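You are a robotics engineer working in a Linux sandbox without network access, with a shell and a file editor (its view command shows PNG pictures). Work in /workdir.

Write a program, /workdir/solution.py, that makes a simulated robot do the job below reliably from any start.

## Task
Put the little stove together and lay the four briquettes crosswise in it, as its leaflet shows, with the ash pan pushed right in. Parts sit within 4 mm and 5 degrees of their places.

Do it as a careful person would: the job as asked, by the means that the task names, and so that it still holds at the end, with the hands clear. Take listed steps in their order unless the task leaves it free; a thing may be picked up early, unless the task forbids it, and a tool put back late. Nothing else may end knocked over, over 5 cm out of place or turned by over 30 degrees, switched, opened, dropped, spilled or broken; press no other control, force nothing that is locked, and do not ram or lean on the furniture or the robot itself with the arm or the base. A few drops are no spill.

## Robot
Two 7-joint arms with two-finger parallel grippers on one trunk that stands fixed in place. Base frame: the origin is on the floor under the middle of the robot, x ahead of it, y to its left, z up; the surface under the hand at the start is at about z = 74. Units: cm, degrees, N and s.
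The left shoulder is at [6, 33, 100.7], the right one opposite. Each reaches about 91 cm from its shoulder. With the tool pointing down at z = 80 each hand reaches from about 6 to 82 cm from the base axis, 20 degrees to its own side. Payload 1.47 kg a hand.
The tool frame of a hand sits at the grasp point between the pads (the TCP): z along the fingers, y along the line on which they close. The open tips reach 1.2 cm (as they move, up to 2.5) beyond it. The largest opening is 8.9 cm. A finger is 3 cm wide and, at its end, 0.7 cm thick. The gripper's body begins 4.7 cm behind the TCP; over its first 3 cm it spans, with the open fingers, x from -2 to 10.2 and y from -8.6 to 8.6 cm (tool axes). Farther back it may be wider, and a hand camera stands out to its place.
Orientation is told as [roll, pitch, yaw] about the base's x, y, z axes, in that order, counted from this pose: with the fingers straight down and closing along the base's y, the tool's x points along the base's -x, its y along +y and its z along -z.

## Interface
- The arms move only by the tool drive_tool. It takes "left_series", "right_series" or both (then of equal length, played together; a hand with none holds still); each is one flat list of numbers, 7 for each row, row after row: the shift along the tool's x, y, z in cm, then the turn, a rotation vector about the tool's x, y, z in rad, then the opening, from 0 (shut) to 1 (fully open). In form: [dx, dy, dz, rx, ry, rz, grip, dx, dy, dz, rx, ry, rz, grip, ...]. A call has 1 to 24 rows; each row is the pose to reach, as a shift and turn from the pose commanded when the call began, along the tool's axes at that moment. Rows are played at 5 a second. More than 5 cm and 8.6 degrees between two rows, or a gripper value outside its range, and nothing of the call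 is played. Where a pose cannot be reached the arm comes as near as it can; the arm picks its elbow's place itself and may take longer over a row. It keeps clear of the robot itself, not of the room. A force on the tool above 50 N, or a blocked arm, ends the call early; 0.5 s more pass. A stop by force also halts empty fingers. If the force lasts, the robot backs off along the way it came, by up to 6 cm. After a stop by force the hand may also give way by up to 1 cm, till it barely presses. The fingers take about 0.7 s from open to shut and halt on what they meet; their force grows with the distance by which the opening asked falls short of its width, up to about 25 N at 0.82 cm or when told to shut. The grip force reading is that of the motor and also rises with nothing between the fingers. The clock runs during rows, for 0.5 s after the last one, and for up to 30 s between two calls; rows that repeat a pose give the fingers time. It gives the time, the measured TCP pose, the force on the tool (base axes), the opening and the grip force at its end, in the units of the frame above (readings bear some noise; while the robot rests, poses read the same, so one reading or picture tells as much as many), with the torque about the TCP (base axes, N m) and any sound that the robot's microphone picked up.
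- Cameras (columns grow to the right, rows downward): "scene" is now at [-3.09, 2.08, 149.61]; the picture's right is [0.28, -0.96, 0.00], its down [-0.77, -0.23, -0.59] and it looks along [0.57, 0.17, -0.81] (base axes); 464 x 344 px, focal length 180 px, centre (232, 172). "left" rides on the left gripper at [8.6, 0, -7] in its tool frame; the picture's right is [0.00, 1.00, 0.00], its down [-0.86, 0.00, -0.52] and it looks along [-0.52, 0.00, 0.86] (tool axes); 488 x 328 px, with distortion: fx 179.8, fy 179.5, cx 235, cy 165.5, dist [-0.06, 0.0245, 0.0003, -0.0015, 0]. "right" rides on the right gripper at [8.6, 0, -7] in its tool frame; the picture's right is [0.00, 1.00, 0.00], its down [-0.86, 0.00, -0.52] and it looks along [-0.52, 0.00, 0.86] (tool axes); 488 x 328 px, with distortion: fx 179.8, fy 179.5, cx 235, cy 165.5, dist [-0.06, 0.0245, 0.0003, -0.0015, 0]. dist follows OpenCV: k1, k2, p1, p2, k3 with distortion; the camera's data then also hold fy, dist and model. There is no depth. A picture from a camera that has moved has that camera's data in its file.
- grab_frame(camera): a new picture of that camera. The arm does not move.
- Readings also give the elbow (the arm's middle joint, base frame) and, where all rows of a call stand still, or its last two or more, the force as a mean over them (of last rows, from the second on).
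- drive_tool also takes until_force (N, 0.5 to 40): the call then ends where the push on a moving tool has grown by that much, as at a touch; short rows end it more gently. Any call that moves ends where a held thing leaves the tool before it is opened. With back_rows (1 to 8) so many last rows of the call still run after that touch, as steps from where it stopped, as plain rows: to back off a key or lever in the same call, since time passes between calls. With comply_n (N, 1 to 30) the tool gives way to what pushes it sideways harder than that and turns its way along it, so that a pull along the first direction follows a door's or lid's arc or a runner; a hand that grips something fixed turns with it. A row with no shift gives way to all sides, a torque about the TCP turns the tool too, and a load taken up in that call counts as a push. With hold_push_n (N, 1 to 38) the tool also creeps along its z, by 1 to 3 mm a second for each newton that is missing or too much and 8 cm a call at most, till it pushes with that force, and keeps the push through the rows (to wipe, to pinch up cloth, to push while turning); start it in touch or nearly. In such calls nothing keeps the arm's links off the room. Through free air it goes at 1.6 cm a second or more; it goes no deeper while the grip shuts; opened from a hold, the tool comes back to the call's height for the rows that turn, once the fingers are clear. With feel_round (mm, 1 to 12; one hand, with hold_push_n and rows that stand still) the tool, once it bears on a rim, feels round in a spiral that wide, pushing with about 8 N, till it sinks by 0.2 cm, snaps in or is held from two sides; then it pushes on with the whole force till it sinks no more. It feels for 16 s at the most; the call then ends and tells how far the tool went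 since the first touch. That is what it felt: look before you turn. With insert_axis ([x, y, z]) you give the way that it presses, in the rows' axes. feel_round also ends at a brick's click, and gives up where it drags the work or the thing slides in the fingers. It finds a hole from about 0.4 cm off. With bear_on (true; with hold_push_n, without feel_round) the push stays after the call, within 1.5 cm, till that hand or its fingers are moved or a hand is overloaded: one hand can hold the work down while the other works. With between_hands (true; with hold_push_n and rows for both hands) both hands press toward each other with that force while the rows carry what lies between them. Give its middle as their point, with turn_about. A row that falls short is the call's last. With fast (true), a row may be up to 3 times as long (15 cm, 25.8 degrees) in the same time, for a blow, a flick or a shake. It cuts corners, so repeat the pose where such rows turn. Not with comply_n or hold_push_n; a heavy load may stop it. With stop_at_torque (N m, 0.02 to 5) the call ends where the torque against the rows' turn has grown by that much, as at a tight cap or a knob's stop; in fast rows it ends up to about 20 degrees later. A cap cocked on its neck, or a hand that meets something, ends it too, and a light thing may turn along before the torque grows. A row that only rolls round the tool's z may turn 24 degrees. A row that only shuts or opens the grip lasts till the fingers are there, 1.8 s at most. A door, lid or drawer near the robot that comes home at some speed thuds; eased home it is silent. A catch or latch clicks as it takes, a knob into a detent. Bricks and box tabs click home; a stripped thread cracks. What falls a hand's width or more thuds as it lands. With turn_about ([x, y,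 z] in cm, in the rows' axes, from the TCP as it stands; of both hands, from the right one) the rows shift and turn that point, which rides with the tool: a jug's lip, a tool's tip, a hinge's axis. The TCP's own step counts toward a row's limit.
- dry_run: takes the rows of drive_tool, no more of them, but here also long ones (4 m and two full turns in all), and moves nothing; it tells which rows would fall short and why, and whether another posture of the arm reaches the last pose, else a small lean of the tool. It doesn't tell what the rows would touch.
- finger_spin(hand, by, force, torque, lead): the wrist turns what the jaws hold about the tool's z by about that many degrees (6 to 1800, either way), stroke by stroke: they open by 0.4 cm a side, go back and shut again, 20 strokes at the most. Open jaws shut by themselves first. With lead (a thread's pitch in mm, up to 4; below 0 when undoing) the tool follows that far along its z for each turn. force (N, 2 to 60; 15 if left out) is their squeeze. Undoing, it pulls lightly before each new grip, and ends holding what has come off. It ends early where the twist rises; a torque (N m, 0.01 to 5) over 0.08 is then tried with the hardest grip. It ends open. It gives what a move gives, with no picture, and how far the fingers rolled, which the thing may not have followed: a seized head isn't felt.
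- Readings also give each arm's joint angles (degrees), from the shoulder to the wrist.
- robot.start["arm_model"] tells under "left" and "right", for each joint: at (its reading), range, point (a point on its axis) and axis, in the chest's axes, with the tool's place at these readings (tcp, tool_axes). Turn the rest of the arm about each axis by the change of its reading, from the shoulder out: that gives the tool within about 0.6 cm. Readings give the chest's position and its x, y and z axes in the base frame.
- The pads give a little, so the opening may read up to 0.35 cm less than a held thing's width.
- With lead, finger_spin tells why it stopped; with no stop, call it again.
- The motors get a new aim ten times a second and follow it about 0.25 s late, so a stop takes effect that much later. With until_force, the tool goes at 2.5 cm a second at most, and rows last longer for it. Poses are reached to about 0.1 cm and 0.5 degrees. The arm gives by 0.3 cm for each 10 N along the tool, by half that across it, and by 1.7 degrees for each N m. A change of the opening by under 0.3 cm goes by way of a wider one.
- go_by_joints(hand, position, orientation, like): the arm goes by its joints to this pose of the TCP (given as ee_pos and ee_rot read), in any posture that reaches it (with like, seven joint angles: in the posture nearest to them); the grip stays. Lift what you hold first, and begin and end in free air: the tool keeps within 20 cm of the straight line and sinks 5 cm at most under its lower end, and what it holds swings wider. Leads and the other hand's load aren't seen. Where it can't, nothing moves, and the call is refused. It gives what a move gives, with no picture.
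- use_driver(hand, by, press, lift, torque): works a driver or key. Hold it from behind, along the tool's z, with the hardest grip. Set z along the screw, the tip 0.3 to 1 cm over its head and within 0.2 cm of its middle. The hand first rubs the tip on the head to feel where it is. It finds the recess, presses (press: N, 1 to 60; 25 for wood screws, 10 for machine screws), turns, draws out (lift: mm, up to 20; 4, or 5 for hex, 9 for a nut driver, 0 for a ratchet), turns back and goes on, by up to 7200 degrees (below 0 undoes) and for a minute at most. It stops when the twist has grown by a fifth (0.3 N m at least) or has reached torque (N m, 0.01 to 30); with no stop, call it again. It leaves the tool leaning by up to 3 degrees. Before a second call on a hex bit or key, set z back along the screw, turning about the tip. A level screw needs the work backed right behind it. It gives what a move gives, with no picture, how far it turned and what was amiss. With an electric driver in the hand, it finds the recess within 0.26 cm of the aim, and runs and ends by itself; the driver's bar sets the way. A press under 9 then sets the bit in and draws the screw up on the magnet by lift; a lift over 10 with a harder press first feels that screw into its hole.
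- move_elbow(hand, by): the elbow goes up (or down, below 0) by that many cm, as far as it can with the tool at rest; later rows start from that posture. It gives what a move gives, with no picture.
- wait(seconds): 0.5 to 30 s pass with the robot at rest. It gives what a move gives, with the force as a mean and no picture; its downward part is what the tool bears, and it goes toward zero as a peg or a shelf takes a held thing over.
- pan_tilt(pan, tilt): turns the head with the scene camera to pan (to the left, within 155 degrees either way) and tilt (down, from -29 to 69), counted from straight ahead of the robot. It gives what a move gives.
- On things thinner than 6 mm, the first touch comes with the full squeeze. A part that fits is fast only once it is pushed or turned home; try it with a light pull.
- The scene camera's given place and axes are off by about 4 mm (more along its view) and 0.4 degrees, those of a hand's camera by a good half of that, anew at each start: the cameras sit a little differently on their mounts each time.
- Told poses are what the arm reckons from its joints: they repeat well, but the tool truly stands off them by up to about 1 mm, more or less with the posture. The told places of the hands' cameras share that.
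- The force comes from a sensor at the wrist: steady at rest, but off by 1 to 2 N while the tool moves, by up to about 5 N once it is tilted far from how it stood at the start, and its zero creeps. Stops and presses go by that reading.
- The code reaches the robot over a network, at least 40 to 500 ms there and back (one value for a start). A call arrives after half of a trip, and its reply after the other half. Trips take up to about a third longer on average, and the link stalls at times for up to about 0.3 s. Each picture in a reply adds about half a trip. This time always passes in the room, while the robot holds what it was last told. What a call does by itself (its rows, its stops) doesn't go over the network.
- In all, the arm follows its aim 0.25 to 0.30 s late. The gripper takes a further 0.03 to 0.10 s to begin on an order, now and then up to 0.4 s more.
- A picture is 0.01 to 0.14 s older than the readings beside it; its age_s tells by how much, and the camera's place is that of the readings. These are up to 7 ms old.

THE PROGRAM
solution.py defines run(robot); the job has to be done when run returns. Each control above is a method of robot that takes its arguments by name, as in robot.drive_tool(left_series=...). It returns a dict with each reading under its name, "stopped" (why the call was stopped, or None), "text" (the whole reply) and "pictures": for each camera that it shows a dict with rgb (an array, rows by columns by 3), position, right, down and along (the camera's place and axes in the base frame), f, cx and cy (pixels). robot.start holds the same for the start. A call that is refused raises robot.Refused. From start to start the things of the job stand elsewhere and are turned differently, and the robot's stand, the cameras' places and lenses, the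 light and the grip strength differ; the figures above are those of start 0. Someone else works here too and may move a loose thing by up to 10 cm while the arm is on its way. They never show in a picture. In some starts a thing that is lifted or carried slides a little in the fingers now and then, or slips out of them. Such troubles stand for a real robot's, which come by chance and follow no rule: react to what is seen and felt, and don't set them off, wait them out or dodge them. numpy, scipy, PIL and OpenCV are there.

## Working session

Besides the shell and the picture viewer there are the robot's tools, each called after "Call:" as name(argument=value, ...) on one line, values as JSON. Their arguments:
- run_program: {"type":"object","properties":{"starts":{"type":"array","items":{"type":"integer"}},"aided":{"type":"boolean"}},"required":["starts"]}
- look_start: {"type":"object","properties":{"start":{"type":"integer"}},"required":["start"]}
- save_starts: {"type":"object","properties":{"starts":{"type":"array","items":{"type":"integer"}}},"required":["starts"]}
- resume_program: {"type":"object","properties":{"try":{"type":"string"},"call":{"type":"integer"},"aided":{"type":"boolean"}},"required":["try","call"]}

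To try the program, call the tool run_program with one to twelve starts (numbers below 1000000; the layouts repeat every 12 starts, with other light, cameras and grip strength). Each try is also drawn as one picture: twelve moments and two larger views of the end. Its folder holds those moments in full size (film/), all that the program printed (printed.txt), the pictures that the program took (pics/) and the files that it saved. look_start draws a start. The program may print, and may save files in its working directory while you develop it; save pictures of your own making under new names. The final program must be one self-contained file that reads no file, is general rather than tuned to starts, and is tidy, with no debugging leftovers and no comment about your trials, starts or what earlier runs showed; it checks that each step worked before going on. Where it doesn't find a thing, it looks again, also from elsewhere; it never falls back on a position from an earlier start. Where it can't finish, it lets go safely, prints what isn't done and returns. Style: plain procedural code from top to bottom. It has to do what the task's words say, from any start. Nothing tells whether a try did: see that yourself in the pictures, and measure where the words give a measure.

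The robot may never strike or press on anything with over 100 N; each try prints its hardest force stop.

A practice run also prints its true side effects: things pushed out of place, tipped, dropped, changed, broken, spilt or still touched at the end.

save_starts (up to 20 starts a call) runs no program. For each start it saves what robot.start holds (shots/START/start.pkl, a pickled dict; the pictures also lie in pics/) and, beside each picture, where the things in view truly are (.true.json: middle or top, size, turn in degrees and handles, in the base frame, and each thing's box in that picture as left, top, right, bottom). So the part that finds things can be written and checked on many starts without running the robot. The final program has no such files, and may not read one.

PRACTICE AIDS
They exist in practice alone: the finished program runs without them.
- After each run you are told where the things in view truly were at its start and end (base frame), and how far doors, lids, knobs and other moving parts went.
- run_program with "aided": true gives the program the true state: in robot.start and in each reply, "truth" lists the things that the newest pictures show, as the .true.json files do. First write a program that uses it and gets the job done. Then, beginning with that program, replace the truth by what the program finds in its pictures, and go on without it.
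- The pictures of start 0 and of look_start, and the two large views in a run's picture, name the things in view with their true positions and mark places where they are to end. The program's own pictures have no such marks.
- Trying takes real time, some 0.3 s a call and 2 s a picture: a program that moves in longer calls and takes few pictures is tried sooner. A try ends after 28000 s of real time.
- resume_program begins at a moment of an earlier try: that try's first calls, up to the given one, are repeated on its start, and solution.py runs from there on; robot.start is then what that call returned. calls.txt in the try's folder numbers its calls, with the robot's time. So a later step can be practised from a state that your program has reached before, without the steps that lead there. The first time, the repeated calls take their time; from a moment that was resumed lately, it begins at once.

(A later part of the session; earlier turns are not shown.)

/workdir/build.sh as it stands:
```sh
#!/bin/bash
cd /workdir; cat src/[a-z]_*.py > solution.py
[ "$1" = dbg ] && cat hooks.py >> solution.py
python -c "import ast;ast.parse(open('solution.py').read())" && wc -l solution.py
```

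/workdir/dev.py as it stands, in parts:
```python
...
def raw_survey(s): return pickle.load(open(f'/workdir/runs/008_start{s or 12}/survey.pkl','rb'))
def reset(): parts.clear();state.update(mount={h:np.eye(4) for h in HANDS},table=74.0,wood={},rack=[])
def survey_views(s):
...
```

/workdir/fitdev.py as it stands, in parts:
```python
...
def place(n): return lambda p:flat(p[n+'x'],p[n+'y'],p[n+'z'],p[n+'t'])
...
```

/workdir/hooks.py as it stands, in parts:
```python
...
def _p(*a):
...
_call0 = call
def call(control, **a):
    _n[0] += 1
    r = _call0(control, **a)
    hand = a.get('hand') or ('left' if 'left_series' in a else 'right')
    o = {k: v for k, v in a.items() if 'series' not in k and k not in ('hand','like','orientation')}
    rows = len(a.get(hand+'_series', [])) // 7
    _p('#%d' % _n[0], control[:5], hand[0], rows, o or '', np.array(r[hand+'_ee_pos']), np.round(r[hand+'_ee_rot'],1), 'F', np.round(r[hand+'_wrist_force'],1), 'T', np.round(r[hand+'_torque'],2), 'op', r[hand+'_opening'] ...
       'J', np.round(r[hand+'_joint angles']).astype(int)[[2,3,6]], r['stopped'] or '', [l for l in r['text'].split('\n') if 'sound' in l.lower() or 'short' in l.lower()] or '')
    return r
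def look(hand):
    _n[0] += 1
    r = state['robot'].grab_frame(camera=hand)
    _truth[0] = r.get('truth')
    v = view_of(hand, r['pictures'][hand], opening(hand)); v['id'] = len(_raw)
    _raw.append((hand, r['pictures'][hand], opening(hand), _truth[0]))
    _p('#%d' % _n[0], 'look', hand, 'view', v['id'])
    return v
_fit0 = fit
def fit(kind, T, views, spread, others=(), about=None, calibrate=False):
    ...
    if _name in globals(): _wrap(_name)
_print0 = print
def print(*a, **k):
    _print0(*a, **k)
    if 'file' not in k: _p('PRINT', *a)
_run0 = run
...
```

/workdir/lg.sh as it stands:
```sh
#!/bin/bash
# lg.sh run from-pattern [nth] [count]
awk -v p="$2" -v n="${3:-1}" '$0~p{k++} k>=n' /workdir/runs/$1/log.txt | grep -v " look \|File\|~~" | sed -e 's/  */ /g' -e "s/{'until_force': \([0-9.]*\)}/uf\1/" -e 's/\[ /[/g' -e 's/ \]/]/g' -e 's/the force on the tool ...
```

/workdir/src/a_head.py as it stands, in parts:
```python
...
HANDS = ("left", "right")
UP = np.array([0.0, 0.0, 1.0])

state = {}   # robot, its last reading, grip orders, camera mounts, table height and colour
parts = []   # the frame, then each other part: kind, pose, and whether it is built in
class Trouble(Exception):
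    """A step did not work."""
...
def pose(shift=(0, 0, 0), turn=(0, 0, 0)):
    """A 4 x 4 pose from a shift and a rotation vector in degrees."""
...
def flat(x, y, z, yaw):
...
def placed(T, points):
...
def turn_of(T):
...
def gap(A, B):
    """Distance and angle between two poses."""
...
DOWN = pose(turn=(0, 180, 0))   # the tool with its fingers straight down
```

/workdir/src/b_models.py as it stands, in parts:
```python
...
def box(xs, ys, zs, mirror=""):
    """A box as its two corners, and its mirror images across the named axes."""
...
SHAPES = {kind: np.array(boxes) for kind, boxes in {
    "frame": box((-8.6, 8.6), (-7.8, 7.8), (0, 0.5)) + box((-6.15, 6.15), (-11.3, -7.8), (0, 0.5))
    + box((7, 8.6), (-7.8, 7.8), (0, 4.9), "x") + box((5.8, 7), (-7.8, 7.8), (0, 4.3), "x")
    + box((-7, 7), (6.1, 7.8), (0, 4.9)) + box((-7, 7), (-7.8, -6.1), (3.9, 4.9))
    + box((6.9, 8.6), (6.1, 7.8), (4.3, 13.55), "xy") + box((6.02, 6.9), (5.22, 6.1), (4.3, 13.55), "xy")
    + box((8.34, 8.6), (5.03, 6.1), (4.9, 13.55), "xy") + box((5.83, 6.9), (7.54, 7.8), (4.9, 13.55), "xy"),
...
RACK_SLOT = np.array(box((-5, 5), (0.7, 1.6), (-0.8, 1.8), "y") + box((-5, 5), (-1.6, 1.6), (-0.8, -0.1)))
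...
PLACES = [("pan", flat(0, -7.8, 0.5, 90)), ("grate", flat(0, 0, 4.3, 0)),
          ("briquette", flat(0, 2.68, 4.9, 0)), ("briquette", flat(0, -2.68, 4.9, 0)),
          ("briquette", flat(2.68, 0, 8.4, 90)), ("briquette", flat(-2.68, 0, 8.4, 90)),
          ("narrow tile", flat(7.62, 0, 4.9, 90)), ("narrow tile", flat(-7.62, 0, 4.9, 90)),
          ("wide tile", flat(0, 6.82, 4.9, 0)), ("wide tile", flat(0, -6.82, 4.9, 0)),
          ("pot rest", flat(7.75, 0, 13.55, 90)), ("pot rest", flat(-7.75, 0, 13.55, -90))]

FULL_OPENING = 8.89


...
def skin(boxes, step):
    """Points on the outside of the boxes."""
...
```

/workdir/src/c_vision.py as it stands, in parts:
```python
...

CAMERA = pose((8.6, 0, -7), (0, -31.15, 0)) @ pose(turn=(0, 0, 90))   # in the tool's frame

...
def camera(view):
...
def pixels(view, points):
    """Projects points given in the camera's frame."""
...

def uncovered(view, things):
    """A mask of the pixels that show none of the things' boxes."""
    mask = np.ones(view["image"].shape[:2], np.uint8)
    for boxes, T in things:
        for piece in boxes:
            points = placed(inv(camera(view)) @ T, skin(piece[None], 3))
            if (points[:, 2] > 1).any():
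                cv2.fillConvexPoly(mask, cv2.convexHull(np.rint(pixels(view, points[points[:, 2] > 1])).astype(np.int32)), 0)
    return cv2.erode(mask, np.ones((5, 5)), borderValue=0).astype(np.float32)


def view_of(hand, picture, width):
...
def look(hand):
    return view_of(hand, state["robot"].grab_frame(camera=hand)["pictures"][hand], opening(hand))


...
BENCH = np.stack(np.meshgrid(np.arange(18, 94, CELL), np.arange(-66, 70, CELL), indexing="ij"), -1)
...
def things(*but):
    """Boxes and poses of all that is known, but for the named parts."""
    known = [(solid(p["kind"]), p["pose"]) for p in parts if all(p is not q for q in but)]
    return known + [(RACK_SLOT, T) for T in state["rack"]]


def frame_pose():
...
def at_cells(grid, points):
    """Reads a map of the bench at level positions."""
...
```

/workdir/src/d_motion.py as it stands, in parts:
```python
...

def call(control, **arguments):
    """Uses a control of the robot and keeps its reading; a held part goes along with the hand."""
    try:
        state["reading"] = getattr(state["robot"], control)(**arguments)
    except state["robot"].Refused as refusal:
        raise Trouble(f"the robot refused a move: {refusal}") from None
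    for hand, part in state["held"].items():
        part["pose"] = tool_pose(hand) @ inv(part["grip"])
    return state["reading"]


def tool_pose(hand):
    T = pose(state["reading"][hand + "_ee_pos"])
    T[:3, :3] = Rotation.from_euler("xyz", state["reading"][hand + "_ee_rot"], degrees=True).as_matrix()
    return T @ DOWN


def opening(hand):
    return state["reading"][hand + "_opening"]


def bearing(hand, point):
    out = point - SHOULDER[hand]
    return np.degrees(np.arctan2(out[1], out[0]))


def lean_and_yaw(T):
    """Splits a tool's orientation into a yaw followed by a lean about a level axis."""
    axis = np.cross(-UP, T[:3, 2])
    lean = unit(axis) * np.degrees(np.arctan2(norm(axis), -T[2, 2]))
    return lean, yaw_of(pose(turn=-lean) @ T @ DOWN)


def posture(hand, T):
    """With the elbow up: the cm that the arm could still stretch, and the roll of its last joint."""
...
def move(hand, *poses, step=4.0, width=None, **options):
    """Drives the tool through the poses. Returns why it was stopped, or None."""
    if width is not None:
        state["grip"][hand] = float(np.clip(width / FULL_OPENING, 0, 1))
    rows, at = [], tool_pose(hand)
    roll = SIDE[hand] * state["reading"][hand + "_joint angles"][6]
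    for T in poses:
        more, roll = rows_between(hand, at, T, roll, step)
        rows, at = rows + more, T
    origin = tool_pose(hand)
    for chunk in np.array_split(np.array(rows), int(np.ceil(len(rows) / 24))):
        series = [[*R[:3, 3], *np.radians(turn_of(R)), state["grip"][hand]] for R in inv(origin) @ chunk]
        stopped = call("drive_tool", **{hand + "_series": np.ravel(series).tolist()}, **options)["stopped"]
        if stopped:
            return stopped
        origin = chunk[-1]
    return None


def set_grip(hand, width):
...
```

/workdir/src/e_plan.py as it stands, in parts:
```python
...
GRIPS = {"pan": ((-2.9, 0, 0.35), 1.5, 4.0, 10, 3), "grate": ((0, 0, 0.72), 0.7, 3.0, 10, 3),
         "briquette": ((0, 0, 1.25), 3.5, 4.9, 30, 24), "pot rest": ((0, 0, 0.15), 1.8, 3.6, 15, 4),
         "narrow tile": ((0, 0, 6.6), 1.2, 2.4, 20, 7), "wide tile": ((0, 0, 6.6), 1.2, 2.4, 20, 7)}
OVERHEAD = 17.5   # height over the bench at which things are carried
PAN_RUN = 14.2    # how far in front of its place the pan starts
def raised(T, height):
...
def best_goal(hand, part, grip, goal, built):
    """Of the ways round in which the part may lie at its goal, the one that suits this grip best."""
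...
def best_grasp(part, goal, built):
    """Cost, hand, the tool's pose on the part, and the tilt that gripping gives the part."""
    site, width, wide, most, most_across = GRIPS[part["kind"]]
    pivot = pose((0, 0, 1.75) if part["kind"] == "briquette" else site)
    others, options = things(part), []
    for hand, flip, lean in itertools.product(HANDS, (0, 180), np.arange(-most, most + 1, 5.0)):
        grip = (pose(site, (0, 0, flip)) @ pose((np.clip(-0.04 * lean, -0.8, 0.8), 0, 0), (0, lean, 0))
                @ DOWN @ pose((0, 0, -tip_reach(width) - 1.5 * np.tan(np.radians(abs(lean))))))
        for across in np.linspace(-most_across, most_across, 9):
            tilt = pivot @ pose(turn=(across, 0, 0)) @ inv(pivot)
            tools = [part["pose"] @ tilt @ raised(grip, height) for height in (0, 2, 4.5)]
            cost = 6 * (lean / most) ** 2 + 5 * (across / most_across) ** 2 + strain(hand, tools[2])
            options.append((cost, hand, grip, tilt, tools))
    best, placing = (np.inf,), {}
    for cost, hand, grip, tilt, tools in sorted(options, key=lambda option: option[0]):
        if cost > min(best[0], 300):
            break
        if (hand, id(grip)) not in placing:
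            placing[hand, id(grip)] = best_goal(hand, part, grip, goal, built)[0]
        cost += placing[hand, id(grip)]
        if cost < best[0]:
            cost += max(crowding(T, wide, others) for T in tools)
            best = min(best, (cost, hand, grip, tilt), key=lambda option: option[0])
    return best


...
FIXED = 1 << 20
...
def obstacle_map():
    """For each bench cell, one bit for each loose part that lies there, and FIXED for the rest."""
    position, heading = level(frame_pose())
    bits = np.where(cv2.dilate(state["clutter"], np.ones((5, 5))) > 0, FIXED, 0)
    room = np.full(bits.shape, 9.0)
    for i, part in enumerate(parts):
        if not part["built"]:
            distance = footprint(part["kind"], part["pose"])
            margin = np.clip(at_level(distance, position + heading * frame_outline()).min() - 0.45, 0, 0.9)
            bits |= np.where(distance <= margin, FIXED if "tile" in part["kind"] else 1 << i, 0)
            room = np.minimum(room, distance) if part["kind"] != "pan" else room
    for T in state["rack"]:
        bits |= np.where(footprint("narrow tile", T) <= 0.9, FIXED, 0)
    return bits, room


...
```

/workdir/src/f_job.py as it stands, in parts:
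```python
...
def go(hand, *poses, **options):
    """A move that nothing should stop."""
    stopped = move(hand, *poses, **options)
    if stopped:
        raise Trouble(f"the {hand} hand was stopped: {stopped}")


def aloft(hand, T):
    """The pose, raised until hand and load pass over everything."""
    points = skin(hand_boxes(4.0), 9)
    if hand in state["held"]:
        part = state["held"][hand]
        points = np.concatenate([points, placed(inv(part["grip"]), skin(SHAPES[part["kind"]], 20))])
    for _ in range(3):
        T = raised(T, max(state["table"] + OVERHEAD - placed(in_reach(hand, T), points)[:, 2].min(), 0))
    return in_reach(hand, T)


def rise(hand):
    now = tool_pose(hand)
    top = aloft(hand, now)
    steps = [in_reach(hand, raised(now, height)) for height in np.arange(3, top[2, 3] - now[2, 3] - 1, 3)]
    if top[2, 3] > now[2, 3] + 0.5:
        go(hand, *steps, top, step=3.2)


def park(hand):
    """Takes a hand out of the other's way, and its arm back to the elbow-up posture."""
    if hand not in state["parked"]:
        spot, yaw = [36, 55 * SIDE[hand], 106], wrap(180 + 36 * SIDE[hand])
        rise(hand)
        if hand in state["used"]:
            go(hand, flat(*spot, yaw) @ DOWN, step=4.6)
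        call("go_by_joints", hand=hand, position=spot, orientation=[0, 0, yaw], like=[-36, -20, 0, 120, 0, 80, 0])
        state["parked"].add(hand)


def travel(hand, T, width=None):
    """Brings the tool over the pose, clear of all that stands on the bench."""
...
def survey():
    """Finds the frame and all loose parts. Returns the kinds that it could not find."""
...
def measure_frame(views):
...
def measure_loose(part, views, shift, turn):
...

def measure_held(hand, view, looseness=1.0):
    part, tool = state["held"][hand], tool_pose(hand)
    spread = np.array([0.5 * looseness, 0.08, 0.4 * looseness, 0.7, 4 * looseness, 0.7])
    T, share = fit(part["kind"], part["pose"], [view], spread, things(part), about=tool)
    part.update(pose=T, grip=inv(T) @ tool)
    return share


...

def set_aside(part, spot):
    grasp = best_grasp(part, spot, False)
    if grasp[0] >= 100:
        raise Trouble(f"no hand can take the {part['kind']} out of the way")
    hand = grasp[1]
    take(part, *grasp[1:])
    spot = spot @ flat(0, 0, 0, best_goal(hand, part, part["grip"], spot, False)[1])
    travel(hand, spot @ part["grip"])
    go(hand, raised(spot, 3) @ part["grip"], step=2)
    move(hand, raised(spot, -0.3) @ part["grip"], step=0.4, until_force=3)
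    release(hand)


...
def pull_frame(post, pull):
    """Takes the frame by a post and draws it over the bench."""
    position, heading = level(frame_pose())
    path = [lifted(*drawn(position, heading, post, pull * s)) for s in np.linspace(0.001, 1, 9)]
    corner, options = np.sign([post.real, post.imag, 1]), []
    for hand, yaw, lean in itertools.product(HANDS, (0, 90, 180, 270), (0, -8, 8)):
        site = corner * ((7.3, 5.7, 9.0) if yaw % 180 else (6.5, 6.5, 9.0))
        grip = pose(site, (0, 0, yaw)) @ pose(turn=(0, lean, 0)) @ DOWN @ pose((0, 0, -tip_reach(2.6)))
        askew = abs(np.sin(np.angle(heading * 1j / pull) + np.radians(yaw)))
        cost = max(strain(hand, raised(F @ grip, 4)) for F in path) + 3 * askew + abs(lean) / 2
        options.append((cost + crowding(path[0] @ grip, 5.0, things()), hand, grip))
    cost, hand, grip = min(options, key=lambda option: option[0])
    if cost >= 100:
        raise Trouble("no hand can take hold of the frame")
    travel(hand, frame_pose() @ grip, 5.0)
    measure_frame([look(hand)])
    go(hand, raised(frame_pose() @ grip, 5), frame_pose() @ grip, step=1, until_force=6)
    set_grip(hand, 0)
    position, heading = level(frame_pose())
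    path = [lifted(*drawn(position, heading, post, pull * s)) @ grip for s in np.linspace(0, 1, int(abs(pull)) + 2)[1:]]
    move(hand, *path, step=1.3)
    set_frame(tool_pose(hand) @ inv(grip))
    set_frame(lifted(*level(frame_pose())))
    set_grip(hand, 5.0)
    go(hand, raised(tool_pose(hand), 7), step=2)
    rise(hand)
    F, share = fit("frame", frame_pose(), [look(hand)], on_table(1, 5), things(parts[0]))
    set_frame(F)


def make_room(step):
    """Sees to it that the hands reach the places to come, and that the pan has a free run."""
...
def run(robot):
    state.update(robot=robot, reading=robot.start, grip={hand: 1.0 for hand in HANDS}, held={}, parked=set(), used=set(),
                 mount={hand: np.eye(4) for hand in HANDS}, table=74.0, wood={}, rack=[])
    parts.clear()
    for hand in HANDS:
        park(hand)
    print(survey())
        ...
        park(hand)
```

```bash
cd /workdir
python - <<'E'
def sub(f,a,b,n=1):
    s=open(f).read(); assert a in s,(f,a); open(f,'w').write(s.replace(a,b) if n==0 else s.replace(a,b,n))
sub('src/b_models.py','FULL_OPENING = 8.89\n','''# The shelf that overhangs the back of the bench, and the leaflets that lean on it
SHELF_EDGE = 79.5
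SHELF = [(np.array(box((0, 14), (-70, 70), (4.2, 5.5))), pose((SHELF_EDGE, 0, TABLE))),
         (np.array(box((0, 4), (-70, 70), (0, 35))), pose((SHELF_EDGE, 0, TABLE + 5.5), (0, 32, 0)))]

FULL_OPENING = 8.89
''')
sub('src/a_head.py','UP = np.array([0.0, 0.0, 1.0])\n','UP = np.array([0.0, 0.0, 1.0])\nTABLE = 74.0   # height of the bench\n')
import glob
for f in glob.glob('src/*.py'):
    s=open(f).read();open(f,'w').write(s.replace('state["table"]','TABLE').replace(' table=74.0,',''))
sub('src/c_vision.py','CAMERA = pose((8.6, 0, -7),','CAMERA = pose((8.56, 0, -7.03),')
sub('src/c_vision.py','return known + [(RACK_SLOT, T) for T in state["rack"]]','return known + [(RACK_SLOT, T) for T in state["rack"]] + SHELF')
sub('src/c_vision.py','''    return view_of(hand, state["robot"].grab_frame(camera=hand)["pictures"][hand], opening(hand))
''','''    view = view_of(hand, snapshot(hand), opening(hand))
    note_tool(hand, view["told"] @ inv(CAMERA), 0.4)
    return view


def snapshot(hand):
    return state["robot"].grab_frame(camera=hand)["pictures"][hand]
''')
sub('src/c_vision.py','''def uncovered(view, things):
    """A mask of the pixels that show none of the things' boxes."""
    mask = np.ones(view["image"].shape[:2], np.uint8)
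    for boxes, T in things:
        for piece in boxes:
            points = placed(inv(camera(view)) @ T, skin(piece[None], 3))
            if (points[:, 2] > 1).any():
                cv2.fillConvexPoly(mask, cv2.convexHull(np.rint(pixels(view, points[points[:, 2] > 1])).astype(np.int32)), 0)
''','''def uncovered(view, things):
    """A mask of the pixels that show none of the things' boxes."""
    mask = np.ones(view["image"].shape[:2], np.uint8)
    for boxes, T in things:
        for piece in boxes:
            points = placed(inv(camera(view)) @ T, skin(piece[None], 3))
            points = points[points[:, 2] > np.maximum(0.3 * norm(points[:, :2], axis=1), 1)]
            if len(points):
                cv2.fillConvexPoly(mask, cv2.convexHull(np.rint(pixels(view, points)).astype(np.int32)), 0)
''')
sub('src/e_plan.py','''    points = points[points[:, 2] < TABLE + OVERHEAD]
    cost = min(np.sum(points[:, 2] - TABLE < at_cells(state["clutter"], points)) / 15, 15)''','''    cost = min(np.sum(points[:, 2] - TABLE < at_cells(state["clutter"], points)) / 8, 40)''')
sub('src/e_plan.py','''    for hand, flip, lean in itertools.product(HANDS, (0, 180), np.arange(-most, most + 1, 5.0)):
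        grip = (pose(site, (0, 0, flip)) @ pose((np.clip(-0.04 * lean, -0.8, 0.8), 0, 0), (0, lean, 0))''','''    slides = (0, -2, 2) if part["kind"] == "briquette" else (0,)
    for hand, flip, lean, slide in itertools.product(HANDS, (0, 180), np.arange(-most, most + 1, 5.0), slides):
        grip = (pose(site, (0, 0, flip)) @ pose((slide + np.clip(-0.04 * lean, -0.8, 0.8), 0, 0), (0, lean, 0))''')
sub('src/e_plan.py','''5 * (across / most_across) ** 2 + strain''','''5 * (across / most_across) ** 2 + abs(slide) + strain''')
sub('src/e_plan.py','''    bits = np.where(cv2.dilate(state["clutter"], np.ones((5, 5))) > 0, FIXED, 0)''','''    bits = np.where((cv2.dilate(state["clutter"], np.ones((5, 5))) > 0) | (BENCH[..., 0] > SHELF_EDGE), FIXED, 0)''')

s=open('src/d_motion.py').read()
a=s.index('def call(');b=s.index('def opening(')
s=s[:a]+'''def call(control, **arguments):
    """Uses a control of the robot and keeps its reading."""
    try:
        state["reading"] = getattr(state["robot"], control)(**arguments)
    except state["robot"].Refused as refusal:
        raise Trouble(f"the robot refused a move: {refusal}") from None
    return state["reading"]


def read_tool(hand):
    T = pose(state["reading"][hand + "_ee_pos"])
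    T[:3, :3] = Rotation.from_euler("xyz", state["reading"][hand + "_ee_rot"], degrees=True).as_matrix()
    return T @ DOWN


def note_tool(hand, T, trust):
    """Notes where a tool is; a held part goes along.

    The arm rounds its aim, so the aim is tracked apart and follows a close reading only by trust.
    """
    aim = state["aim"][hand]
    distance, angle = gap(aim, T)
    trust = 1 if distance > 0.25 or angle > 0.8 else trust
    state["aim"][hand] = aim @ pose(trust * (inv(aim) @ T)[:3, 3], trust * turn_of(inv(aim) @ T))
    state["tool"][hand] = T
    if hand in state["held"]:
        state["held"][hand]["pose"] = T @ inv(state["held"][hand]["grip"])


def tool_pose(hand):
    return state["tool"][hand]


'''+s[b:]
s=s.replace('''    rows, at = [], tool_pose(hand)
''','''    rows, at = [], state["aim"][hand]
''')
s=s.replace('''    origin = tool_pose(hand)
    for chunk''','''    for chunk''')
s=s.replace('for R in inv(origin) @ chunk]','for R in inv(state["aim"][hand]) @ chunk]')
s=s.replace('''        if stopped:
            return stopped
        origin = chunk[-1]
''','''        state["aim"][hand] = chunk[-1]
        note_tool(hand, read_tool(hand), 1 if stopped else 0.1)
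        if stopped:
            return stopped
''')
open('src/d_motion.py','w').write(s)

s=open('hooks.py').read()
a=s.index('def look(hand):');b=s.index('_fit0 = fit')
s=s[:a]+'''def snapshot(hand):
    _n[0] += 1
    r = state['robot'].grab_frame(camera=hand)
    _truth[0] = r.get('truth')
    _raw.append((hand, r['pictures'][hand], opening(hand), _truth[0]))
    _p('#%d' % _n[0], 'look', hand, 'view', len(_raw) - 1)
    return r['pictures'][hand]
_look0 = look
def look(hand):
    v = _look0(hand); v['id'] = len(_raw) - 1
    return v
'''+s[b:]
open('hooks.py','w').write(s)

f='src/f_job.py'
s=open(f).read()
a=s.index('def measure_held');b=s.index('def set_aside')
s=s[:a]+'''def measure_held(hand, view):
    """Measures how the part sits in the fingers."""
    part, tool = state["held"][hand], tool_pose(hand)
    spread = np.array([0.5, 0.08, 0.15 if part["kind"] == "briquette" else 0.4, 0.7, 4, 0.7])
    T, share = fit(part["kind"], tool @ inv(part["taken"]), [view], spread, things(part), about=tool)
    part.update(pose=T, grip=inv(T) @ tool)


# ---------------------------------------------------------------- taking and putting

# Heights over its place at which a part is measured against the frame and lined up, and how closely
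LEVELS = {"grate": ((10.0, 0.12), (1.2, 0.08)), "briquette": ((1.5, 0.15),), "pot rest": ((2.1, 0.1),),
          "narrow tile": ((9.2, 0.07), (7.3, 0.15)), "wide tile": ((9.2, 0.07), (7.3, 0.15))}


def corners(kind):
    return skin(SHAPES[kind], 30)


def take(part, hand, grip, tilt):
    kind = part["kind"]
    _, width, wide, _, _ = GRIPS[kind]
    travel(hand, part["pose"] @ tilt @ raised(grip, 4.5), wide)
    views = [look(hand)]
    measure_loose(part, views, 0.5, 3)
    go(hand, part["pose"] @ tilt @ raised(grip, 4.5), step=3)
    measure_loose(part, views + [look(hand)], 0.3, 2)
    go(hand, part["pose"] @ tilt @ raised(grip, 3.5), part["pose"] @ tilt @ grip, step=1, until_force=6)
    set_grip(hand, 0)
    if abs(opening(hand) - width) > 0.5:
        raise Trouble(f"the fingers missed the {kind}")
    part.update(grip=grip, taken=grip, home=part["pose"])
    state["held"][hand] = part
    body = placed(part["pose"], corners(kind))
    back = max(body[:, 0].max() + 0.8 - SHELF_EDGE, 0) * (body[:, 2].max() < TABLE + 4.2)
    go(hand, *[pose(shift) @ state["aim"][hand] for shift in ((0, 0, 0.4), (-back, 0, 0.5), (-back, 0, 3))], step=1)
    rise(hand)
    measure_held(hand, look(hand))


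def misfit(part, goal):
    """How far the part's lower corners are from where they would be at the goal, seen from above."""
    foot = corners(part["kind"])
    foot = foot[foot[:, 2] < 1.2]
    return abs(placed(inv(goal) @ part["pose"], foot) - foot)[:, :2].max()


def line_up(hand, seat, closely):
    """Brings the held part to a pose in the frame, measuring both in the same picture."""
    part = state["held"][hand]
    for _ in range(4):
        stopped = move(hand, frame_pose() @ seat @ part["grip"], step=1, until_force=4)
        view = look(hand)
        measure_held(hand, view)
        measure_frame([view])
        print_misfit = misfit(part, frame_pose() @ seat)
        if stopped or print_misfit < closely:
            break
    return not stopped


def release(hand):
    part = state["held"].pop(hand)
    set_grip(hand, GRIPS[part["kind"]][1] + 0.7)
    go(hand, raised(state["aim"][hand], 4.5), step=1.5)


def lower_in(hand, seat):
    part = state["held"][hand]
    travel(hand, frame_pose() @ seat @ part["grip"])
    view = look(hand)
    measure_held(hand, view)
    measure_frame([view])
    for height, closely in LEVELS[part["kind"]]:
        if not line_up(hand, raised(seat, height), closely):
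            raise Trouble(f"the {part['kind']} catches on its way down")
    move(hand, raised(state["aim"][hand], (frame_pose() @ seat)[2, 3] - part["pose"][2, 3] - 0.3), step=0.3, until_force=3)
    measure_held(hand, look(hand))
    if (inv(frame_pose() @ seat) @ part["pose"])[2, 3] > 0.45:
        raise Trouble(f"the {part['kind']} does not go down into its place")


def slide_in(hand, seat):
    part = state["held"][hand]
    start = seat @ pose((-PAN_RUN, 0, 0))
    travel(hand, frame_pose() @ start @ part["grip"])
    for height in (3, 0.4, 0.4):
        measure_held(hand, look(hand))
        go(hand, frame_pose() @ raised(start, height) @ part["grip"], step=1, until_force=5)
    move(hand, frame_pose() @ raised(seat @ pose((-3, 0, 0)), 0.4) @ part["grip"], step=0.5, until_force=4)
    line_up(hand, raised(seat @ pose((-3, 0, 0)), 0.3), 0.2)
    move(hand, frame_pose() @ raised(seat @ pose((0.3, 0, 0)), 0.1) @ part["grip"], step=0.2, until_force=3)


def build_in(kind, seat):
    """Fetches a part of this kind and puts it in its place."""
    options = [(best_grasp(part, frame_pose() @ seat, True), part) for part in parts
               if part["kind"] == kind and not part["built"]]
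    if not options:
        raise Trouble(f"no {kind} is in sight")
    grasp, part = min(options, key=lambda option: option[0][0])
    if grasp[0] >= 100:
        raise Trouble(f"no hand can bring the {kind} to its place")
    hand = grasp[1]
    take(part, *grasp[1:])
    seat = seat @ flat(0, 0, 0, best_goal(hand, part, part["grip"], frame_pose() @ seat, True)[1])
    (slide_in if kind == "pan" else lower_in)(hand, seat)
    release(hand)
    view = look(hand)
    measure_frame([view])
    part["pose"], share = fit(kind, frame_pose() @ seat, [view], np.array([0.3, 0.3, 0.1, 1, 1, 2]), things(part))
    part["built"] = True
    print(kind, "in place within %.2f cm and %.1f degrees" % gap(part["pose"], frame_pose() @ seat))


def put_down(hand, spot):
    part = state["held"][hand]
    travel(hand, spot @ part["grip"])
    measure_held(hand, look(hand))
    go(hand, raised(spot, 9 if "tile" in part["kind"] else 4) @ part["grip"], step=2)
    move(hand, raised(spot, -0.3) @ part["grip"], step=0.4, until_force=3)
    release(hand)


def let_go():
    """Puts what a hand still holds back where it came from."""
    for hand, part in list(state["held"].items()):
        if opening(hand) < GRIPS[part["kind"]][1] - 0.5:
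            del state["held"][hand]
        else:
            put_down(hand, part["home"])


'''+s[b:]
s=s.replace('''    spot = spot @ flat(0, 0, 0, best_goal(hand, part, part["grip"], spot, False)[1])
    travel(hand, spot @ part["grip"])
    go(hand, raised(spot, 3) @ part["grip"], step=2)
    move(hand, raised(spot, -0.3) @ part["grip"], step=0.4, until_force=3)
    release(hand)
''','''    put_down(hand, spot @ flat(0, 0, 0, best_goal(hand, part, part["grip"], spot, False)[1]))
''')
s=s.replace('''like=[-36, -20, 0, 120, 0, 80, 0])
''','''like=[-36, -20, 0, 120, 0, 80, 0])
        state["aim"][hand] = flat(*spot, yaw) @ DOWN
        note_tool(hand, read_tool(hand), 0)
''')
s=s.replace('''    now = tool_pose(hand)
    top''','''    now = state["aim"][hand]
    top''')
s=s.replace('raised(tool_pose(hand), 7)','raised(state["aim"][hand], 7)')
a=s.index('    parts.clear()')
s=s[:a]+'''    state["tool"] = {hand: read_tool(hand) for hand in HANDS}
    state["aim"] = dict(state["tool"])
    parts.clear()
    for hand in HANDS:
        park(hand)
    survey()
    troubles = 0
    for step, (kind, seat) in enumerate(PLACES):
        while True:
            try:
                if step < 2:
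                    make_room(step)
                build_in(kind, seat)
                break
            except Trouble as trouble:
                print("TROUBLE", kind, trouble)
                troubles += 1
                let_go()
                missing = survey()
                if missing or troubles > 2:
                    print("missing", missing)
                    return
    for hand in HANDS:
        park(hand)
'''
open(f,'w').write(s)
s=open('hooks.py').read()
s=s.replace("_print0 = print","""_misfit0 = misfit
def misfit(part, goal):
    r = _misfit0(part, goal); D = inv(goal) @ part['pose']; _p('   misfit %.2f' % r, D[:3,3], turn_of(D)); return r
_grasp0 = best_grasp
def best_grasp(part, goal, built):
    t = time.process_time(); r = _grasp0(part, goal, built)
    _p('   grasp', part['kind'], part['pose'][:2,3], '%.1f' % r[0], *([r[1], 'lean %.0f' % norm(lean_and_yaw(r[2])[0]), 'x %.1f' % r[2][0,3], 'across %.0f' % turn_of(r[3])[0]] if len(r) > 1 else []), '%.1fs' % (time.process_time()-t)); return r
_print0 = print""")
s=s.replace("    _print0(*a, **k)\n","    if 'file' in k or 'in place' not in str(a): _print0(*a, **k)\n")
open('hooks.py','w').write(s)
E
sed -i 's/,table=74.0//' dev.py; sed -i "s/state\['table'\]/TABLE/" t*.py; ./build.sh dbg; export OMP_NUM_THREADS=1; (python t9.py 0 1 3 5 > o1.txt 2>&1 & python t9.py 8 9 10 4 > o2.txt 2>&1; wait); cat o1.txt o2.txt
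```

```text
1291 solution.py
0  pa:l4(0,0) PULL[((-7-6j), (-14+4j))][]->0.0  gr:l0(0,0) br:r8(10,-12) br:r9(10,6) br:r2(15,-6) br:r5(10,-6) na:l4(0,-2) na:l3(0,0) wi:l9(15,-2) wi:l8(5,-4) po:r2(0,0) po:r2(0,0) 16
1  pa:l4(0,0) PULL[((-7-6j), (-22+6j))][]->0.0  gr:l0(0,0) br:r7(10,-12) br:r9(10,6) br:r1(10,0) br:r5(10,-6) na:l4(0,0) na:l3(0,0) wi:l10(15,-2) wi:l6(15,0) po:r2(0,0) po:r2(0,0) 18
3  PULL[((-7-6j), (-3+3j))][]->0.0  pa:r4(0,0) PULL[((-7-6j), (-20+0j))][]->0.0  gr:l0(0,0) br:r6(5,0) br:r10(10,12) br:r2(15,6) br:r5(20,0) na:l4(0,-2) na:l4(0,-2) wi:l9(15,-2) wi:l6(5,0) po:r2(0,0) po:r2(5,0) 18
5  PULL[((-7-6j), (2+7j))][]->0.0  pa:l3(0,0) PULL[((-7-6j), (-14+4j)), ((-7-6j), (-9+0j))][]->0.0  gr:l2(0,0) br:r5(0,0) br:r9(10,-12) br:r3(5,6) br:r4(15,0) na:l4(0,-2) na:l3(0,0) wi:l9(5,-2) wi:l8(5,-4) po:r2(0,0) po:r2(0,0) 20
8  pa:r4(0,0) PULL[((-7+6j), (-2+4j))][]->0.0  gr:l0(0,0) br:r7(10,-6) br:r9(10,6) br:r2(10,6) br:r3(10,0) na:l3(0,0) na:l3(0,0) wi:l10(5,-2) wi:l8(15,-4) po:r2(0,0) po:r2(0,0) 14
9  PULL[((-7-6j), 6j)][]->0.0  pa:l3(0,0) PULL[((-7-6j), (-22+0j)), ((-7-6j), (-12+3j))]['pot rest']->0.0  gr:l0(0,0) br:l5(0,0) br:r8(10,0) br:r1(10,-6) br:r4(15,-6) na:l3(0,0) na:l3(0,0) wi:l10(5,-2) wi:l14(15,-5) po:r2(0,0) po:l3(0,0) 17
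10  pa:l4(0,0) PULL[((-7-6j), (-17-5j))][]->0.0  gr:l0(0,0) br:r7(15,0) br:r11(15,-12) br:r4(15,0) br:r7(15,12) na:l4(0,0) na:l3(0,0) wi:l9(5,0) wi:l8(15,-4) po:r2(0,0) po:r2(0,0) 17
4  pa:l4(0,0) PULL[((-7-6j), (-12+3j))][]->0.0  gr:l7(5,1) br:r5(5,0) br:r9(10,-6) br:r1(10,6) br:r4(15,0) na:l3(0,0) na:l3(0,0) wi:l10(5,-2) wi:l7(5,-2) po:r2(0,0) po:l2(0,0) 15
```

Call:
run_program(starts=[0,8,4,10], aided=true)

```text
start 0: the program ran to its end; ended at 602 s after 281 calls; force stops 0; side effects: none; picture: runs/012_start0/film.png
truly, at the start (base frame, cm): stove frame middle [67.8, -1.0, 81.5], turned -95.0 degrees; ash pan middle [43.0, 5.4, 75.8], turned -88.0 degrees; grate middle [53.6, 32.6, 74.8], turned 162.0 degrees; test briquette middle [74.2, -14.2, 75.7], turned 6.0 degrees; test briquette middle [72.5, -20.2, 75.7], turned -176.0 degrees; test briquette middle [72.0, -25.9, 75.7], turned 0.0 degrees; test briquette middle [74.7, -32.4, 75.7], turned -170.0 degrees; narrow clay tile middle [66.9, 29.5, 79.0], turned -90.0 degrees; narrow clay tile middle [70.3, 29.5, 79.0], turned -90.0 degrees; wide clay tile middle [73.7, 29.5, 79.0], turned -90.0 degrees; wide clay tile middle [77.1, 29.5, 79.0], turned -90.0 degrees; pot rest middle [41.2, -17.4, 75.0], turned -117.0 degrees; pot rest middle [61.8, -23.7, 75.0], turned -176.0 degrees; press pipe middle [58.5, -40.5, 77.7], turned -90.0 degrees; press pipe middle [66.5, -40.0, 77.7], turned -90.0 degrees; address label middle [59.5, 75.5, 81.5], turned -90.0 degrees
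truly, at the end (base frame, cm): stove frame middle [56.7, 4.8, 81.5], turned -71.0 degrees; ash pan middle [54.8, 4.1, 76.3], turned -71.0 degrees; grate middle [58.4, 5.3, 79.2], turned 108.0 degrees; test briquette middle [58.8, 2.8, 84.2], turned 21.0 degrees; test briquette middle [56.2, 3.9, 80.7], turned -72.0 degrees; test briquette middle [61.3, 6.0, 80.8], turned 108.0 degrees; test briquette middle [57.2, 7.9, 84.2], turned -161.0 degrees; narrow clay tile middle [66.8, 29.5, 79.0], turned -90.0 degrees; narrow clay tile middle [70.3, 29.5, 79.0], turned -90.0 degrees; wide clay tile middle [73.7, 29.5, 79.0], turned -90.0 degrees; wide clay tile middle [77.1, 29.5, 79.0], turned -90.0 degrees; pot rest middle [41.2, -17.4, 75.0], turned -117.0 degrees; pot rest middle [61.8, -23.7, 75.0], turned -176.0 degrees; slotted block middle [72.0, 29.5, 75.3], turned -90.0 degrees; stove leaflet middle [89.4, -1.0, 94.3], turned -90.0 degrees; ejector disc middle [50.0, -49.5, 74.8], turned -90.0 degrees
TROUBLE narrow tile the narrow tile catches on its way down
missing ['frame']

start 8: the program ran to its end; ended at 704 s after 402 calls; force stops 0; side effects: none; picture: runs/012_start8/film.png
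truly, at the start (base frame, cm): stove frame middle [50.8, -11.9, 81.5], turned -15.0 degrees; ash pan middle [54.7, 7.0, 75.8], turned -90.0 degrees; grate middle [53.8, 28.0, 74.8], turned 145.0 degrees; test briquette middle [72.0, -24.3, 75.7], turned 0.0 degrees; test briquette middle [72.0, -30.1, 75.7], turned -180.0 degrees; test briquette middle [72.0, -35.9, 75.7], turned 0.0 degrees; test briquette middle [72.0, -41.7, 75.7], turned -180.0 degrees; narrow clay tile middle [66.9, 19.5, 79.0], turned -90.0 degrees; narrow clay tile middle [70.3, 19.5, 79.0], turned -90.0 degrees; wide clay tile middle [73.7, 19.5, 79.0], turned -90.0 degrees; wide clay tile middle [77.1, 19.5, 79.0], turned -90.0 degrees; pot rest middle [71.4, -9.2, 75.0], turned -176.0 degrees; pot rest middle [59.6, -33.0, 75.0], turned -180.0 degrees; wrapped briquette middle [42.0, 53.7, 75.9], turned 4.0 degrees; wrapped briquette middle [42.0, 61.1, 75.9], turned 2.0 degrees; address label middle [59.5, 65.5, 81.5], turned -90.0 degrees
truly, at the end (base frame, cm): stove frame middle [48.7, -8.4, 81.5], turned -16.0 degrees; ash pan middle [48.1, -10.4, 76.3], turned -16.0 degrees; grate middle [49.3, -6.8, 79.2], turned 164.0 degrees; test briquette middle [49.4, -3.9, 80.7], turned -15.0 degrees; test briquette middle [48.2, -9.6, 80.8], turned 165.0 degrees; test briquette middle [51.5, -8.0, 84.3], turned 75.0 degrees; test briquette middle [46.6, -5.9, 84.3], turned -105.0 degrees; narrow clay tile middle [56.6, -8.8, 83.2], turned -106.0 degrees; narrow clay tile middle [70.2, 19.8, 79.0], turned -90.0 degrees; wide clay tile middle [73.7, 19.5, 79.0], turned -90.0 degrees; wide clay tile middle [77.1, 19.6, 79.0], turned -90.0 degrees; pot rest middle [71.4, -9.2, 75.0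], turned -176.0 degrees; pot rest middle [59.6, -33.0, 75.0], turned -180.0 degrees; slotted block middle [72.0, 19.5, 75.3], turned -90.0 degrees; ejector disc middle [50.0, -59.5, 74.8], turned -90.0 degrees; ejector disc middle [50.5, -51.5, 74.8], turned -90.0 degrees
TROUBLE narrow tile the narrow tile does not go down into its place
TROUBLE narrow tile the narrow tile does not go down into its place
TROUBLE narrow tile the narrow tile does not go down into its place
missing []

start 4: the program ran to its end; ended at 616 s after 297 calls; force stops 0; side effects: none; picture: runs/012_start4/film.png
truly, at the start (base frame, cm): stove frame middle [66.5, -1.3, 81.5], turned -96.0 degrees; ash pan middle [43.6, 17.7, 75.8], turned 141.0 degrees; grate middle [53.1, 39.4, 74.8], turned 7.0 degrees; test briquette middle [72.0, -14.3, 75.7], turned 0.0 degrees; test briquette middle [72.2, -20.3, 75.7], turned 176.0 degrees; test briquette middle [74.1, -26.0, 75.7], turned 3.0 degrees; test briquette middle [70.9, -33.6, 75.7], turned -173.0 degrees; narrow clay tile middle [66.2, 30.2, 79.0], turned -91.0 degrees; narrow clay tile middle [69.6, 30.1, 79.0], turned -91.0 degrees; wide clay tile middle [73.0, 30.0, 79.0], turned -91.0 degrees; wide clay tile middle [76.4, 29.9, 79.0], turned -91.0 degrees; pot rest middle [37.0, -15.4, 75.0], turned 104.0 degrees; pot rest middle [53.6, -22.2, 75.0], turned 172.0 degrees; wrapped briquette middle [42.0, 63.7, 75.9], turned 4.0 degrees; wrapped briquette middle [42.0, 71.1, 75.9], turned 2.0 degrees; ejector disc middle [50.5, -41.5, 74.8], turned -90.0 degrees
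truly, at the end (base frame, cm): stove frame middle [58.2, 3.3, 81.5], turned -75.0 degrees; ash pan middle [56.2, 2.7, 76.3], turned -75.0 degrees; grate middle [59.9, 3.8, 79.2], turned -75.0 degrees; test briquette middle [57.0, 3.1, 80.7], turned 105.0 degrees; test briquette middle [59.8, 1.1, 84.2], turned -164.0 degrees; test briquette middle [58.7, 6.2, 84.2], turned 15.0 degrees; test briquette middle [62.3, 4.3, 80.7], turned -75.0 degrees; narrow clay tile middle [66.1, 30.2, 79.0], turned -92.0 degrees; narrow clay tile middle [69.6, 30.1, 79.0], turned -91.0 degrees; wide clay tile middle [73.0, 30.0, 79.0], turned -91.0 degrees; wide clay tile middle [76.4, 29.9, 79.0], turned -91.0 degrees; pot rest middle [37.0, -15.4, 75.0], turned 104.0 degrees; pot rest middle [53.6, -22.2, 75.0], turned 172.0 degrees; slotted block middle [71.3, 30.0, 75.3], turned -91.0 degrees; stove leaflet middle [89.4, 6.3, 94.3], turned -90.0 degrees; ejector disc middle [50.0, -49.5, 74.8], turned -90.0 degrees
TROUBLE pan the fingers missed the pan
TROUBLE narrow tile the narrow tile does not go down into its place
missing ['frame']

start 10: the program ran to its end; ended at 519 s after 272 calls; force stops 0; side effects: none; picture: runs/012_start10/film.png
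truly, at the start (base frame, cm): stove frame middle [66.1, 9.2, 81.5], turned -98.0 degrees; ash pan middle [54.2, 28.5, 75.8], turned -83.0 degrees; grate middle [55.4, 46.2, 74.8], turned 140.0 degrees; test briquette middle [75.8, -4.4, 75.7], turned 3.0 degrees; test briquette middle [73.5, -10.1, 75.7], turned 177.0 degrees; test briquette middle [74.0, -17.0, 75.7], turned -17.0 degrees; test briquette middle [74.9, -24.8, 75.7], turned 178.0 degrees; narrow clay tile middle [67.3, 39.3, 79.0], turned -90.0 degrees; narrow clay tile middle [70.7, 39.3, 79.0], turned -90.0 degrees; wide clay tile middle [74.1, 39.3, 79.0], turned -90.0 degrees; wide clay tile middle [77.5, 39.3, 79.0], turned -90.0 degrees; pot rest middle [55.2, -13.2, 75.0], turned 57.0 degrees; pot rest middle [38.9, -12.3, 75.0], turned -12.0 degrees; wrapped briquette middle [42.0, 73.7, 75.9], turned 4.0 degrees; wrapped briquette middle [42.0, 81.1, 75.9], turned 2.0 degrees; firelighter box middle [58.0, 73.5, 75.5], turned -2.0 degrees
truly, at the end (base frame, cm): stove frame middle [54.1, 10.0, 81.5], turned -50.0 degrees; ash pan middle [52.6, 8.7, 76.3], turned -49.0 degrees; grate middle [55.5, 11.2, 79.2], turned 130.0 degrees; test briquette middle [53.7, 13.1, 84.2], turned 40.0 degrees; test briquette middle [57.3, 8.6, 84.2], turned -140.0 degrees; test briquette middle [57.5, 12.8, 80.7], turned 131.0 degrees; test briquette middle [52.9, 10.0, 80.7], turned 130.0 degrees; narrow clay tile middle [67.3, 39.3, 79.0], turned -90.0 degrees; narrow clay tile middle [70.7, 39.3, 79.0], turned -90.0 degrees; wide clay tile middle [74.1, 39.3, 79.0], turned -90.0 degrees; wide clay tile middle [77.5, 39.3, 79.0], turned -90.0 degrees; pot rest middle [55.2, -13.2, 75.0], turned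 57.0 degrees; pot rest middle [38.9, -12.3, 75.0], turned -12.0 degrees; stove leaflet middle [89.4, 9.0, 94.3], turned -90.0 degrees; slotted block middle [72.4, 39.3, 75.3], turned -90.0 degrees; guide plate middle [51.3, -59.0, 75.7], turned -90.0 degrees
TROUBLE narrow tile the narrow tile catches on its way down
missing ['frame']
```

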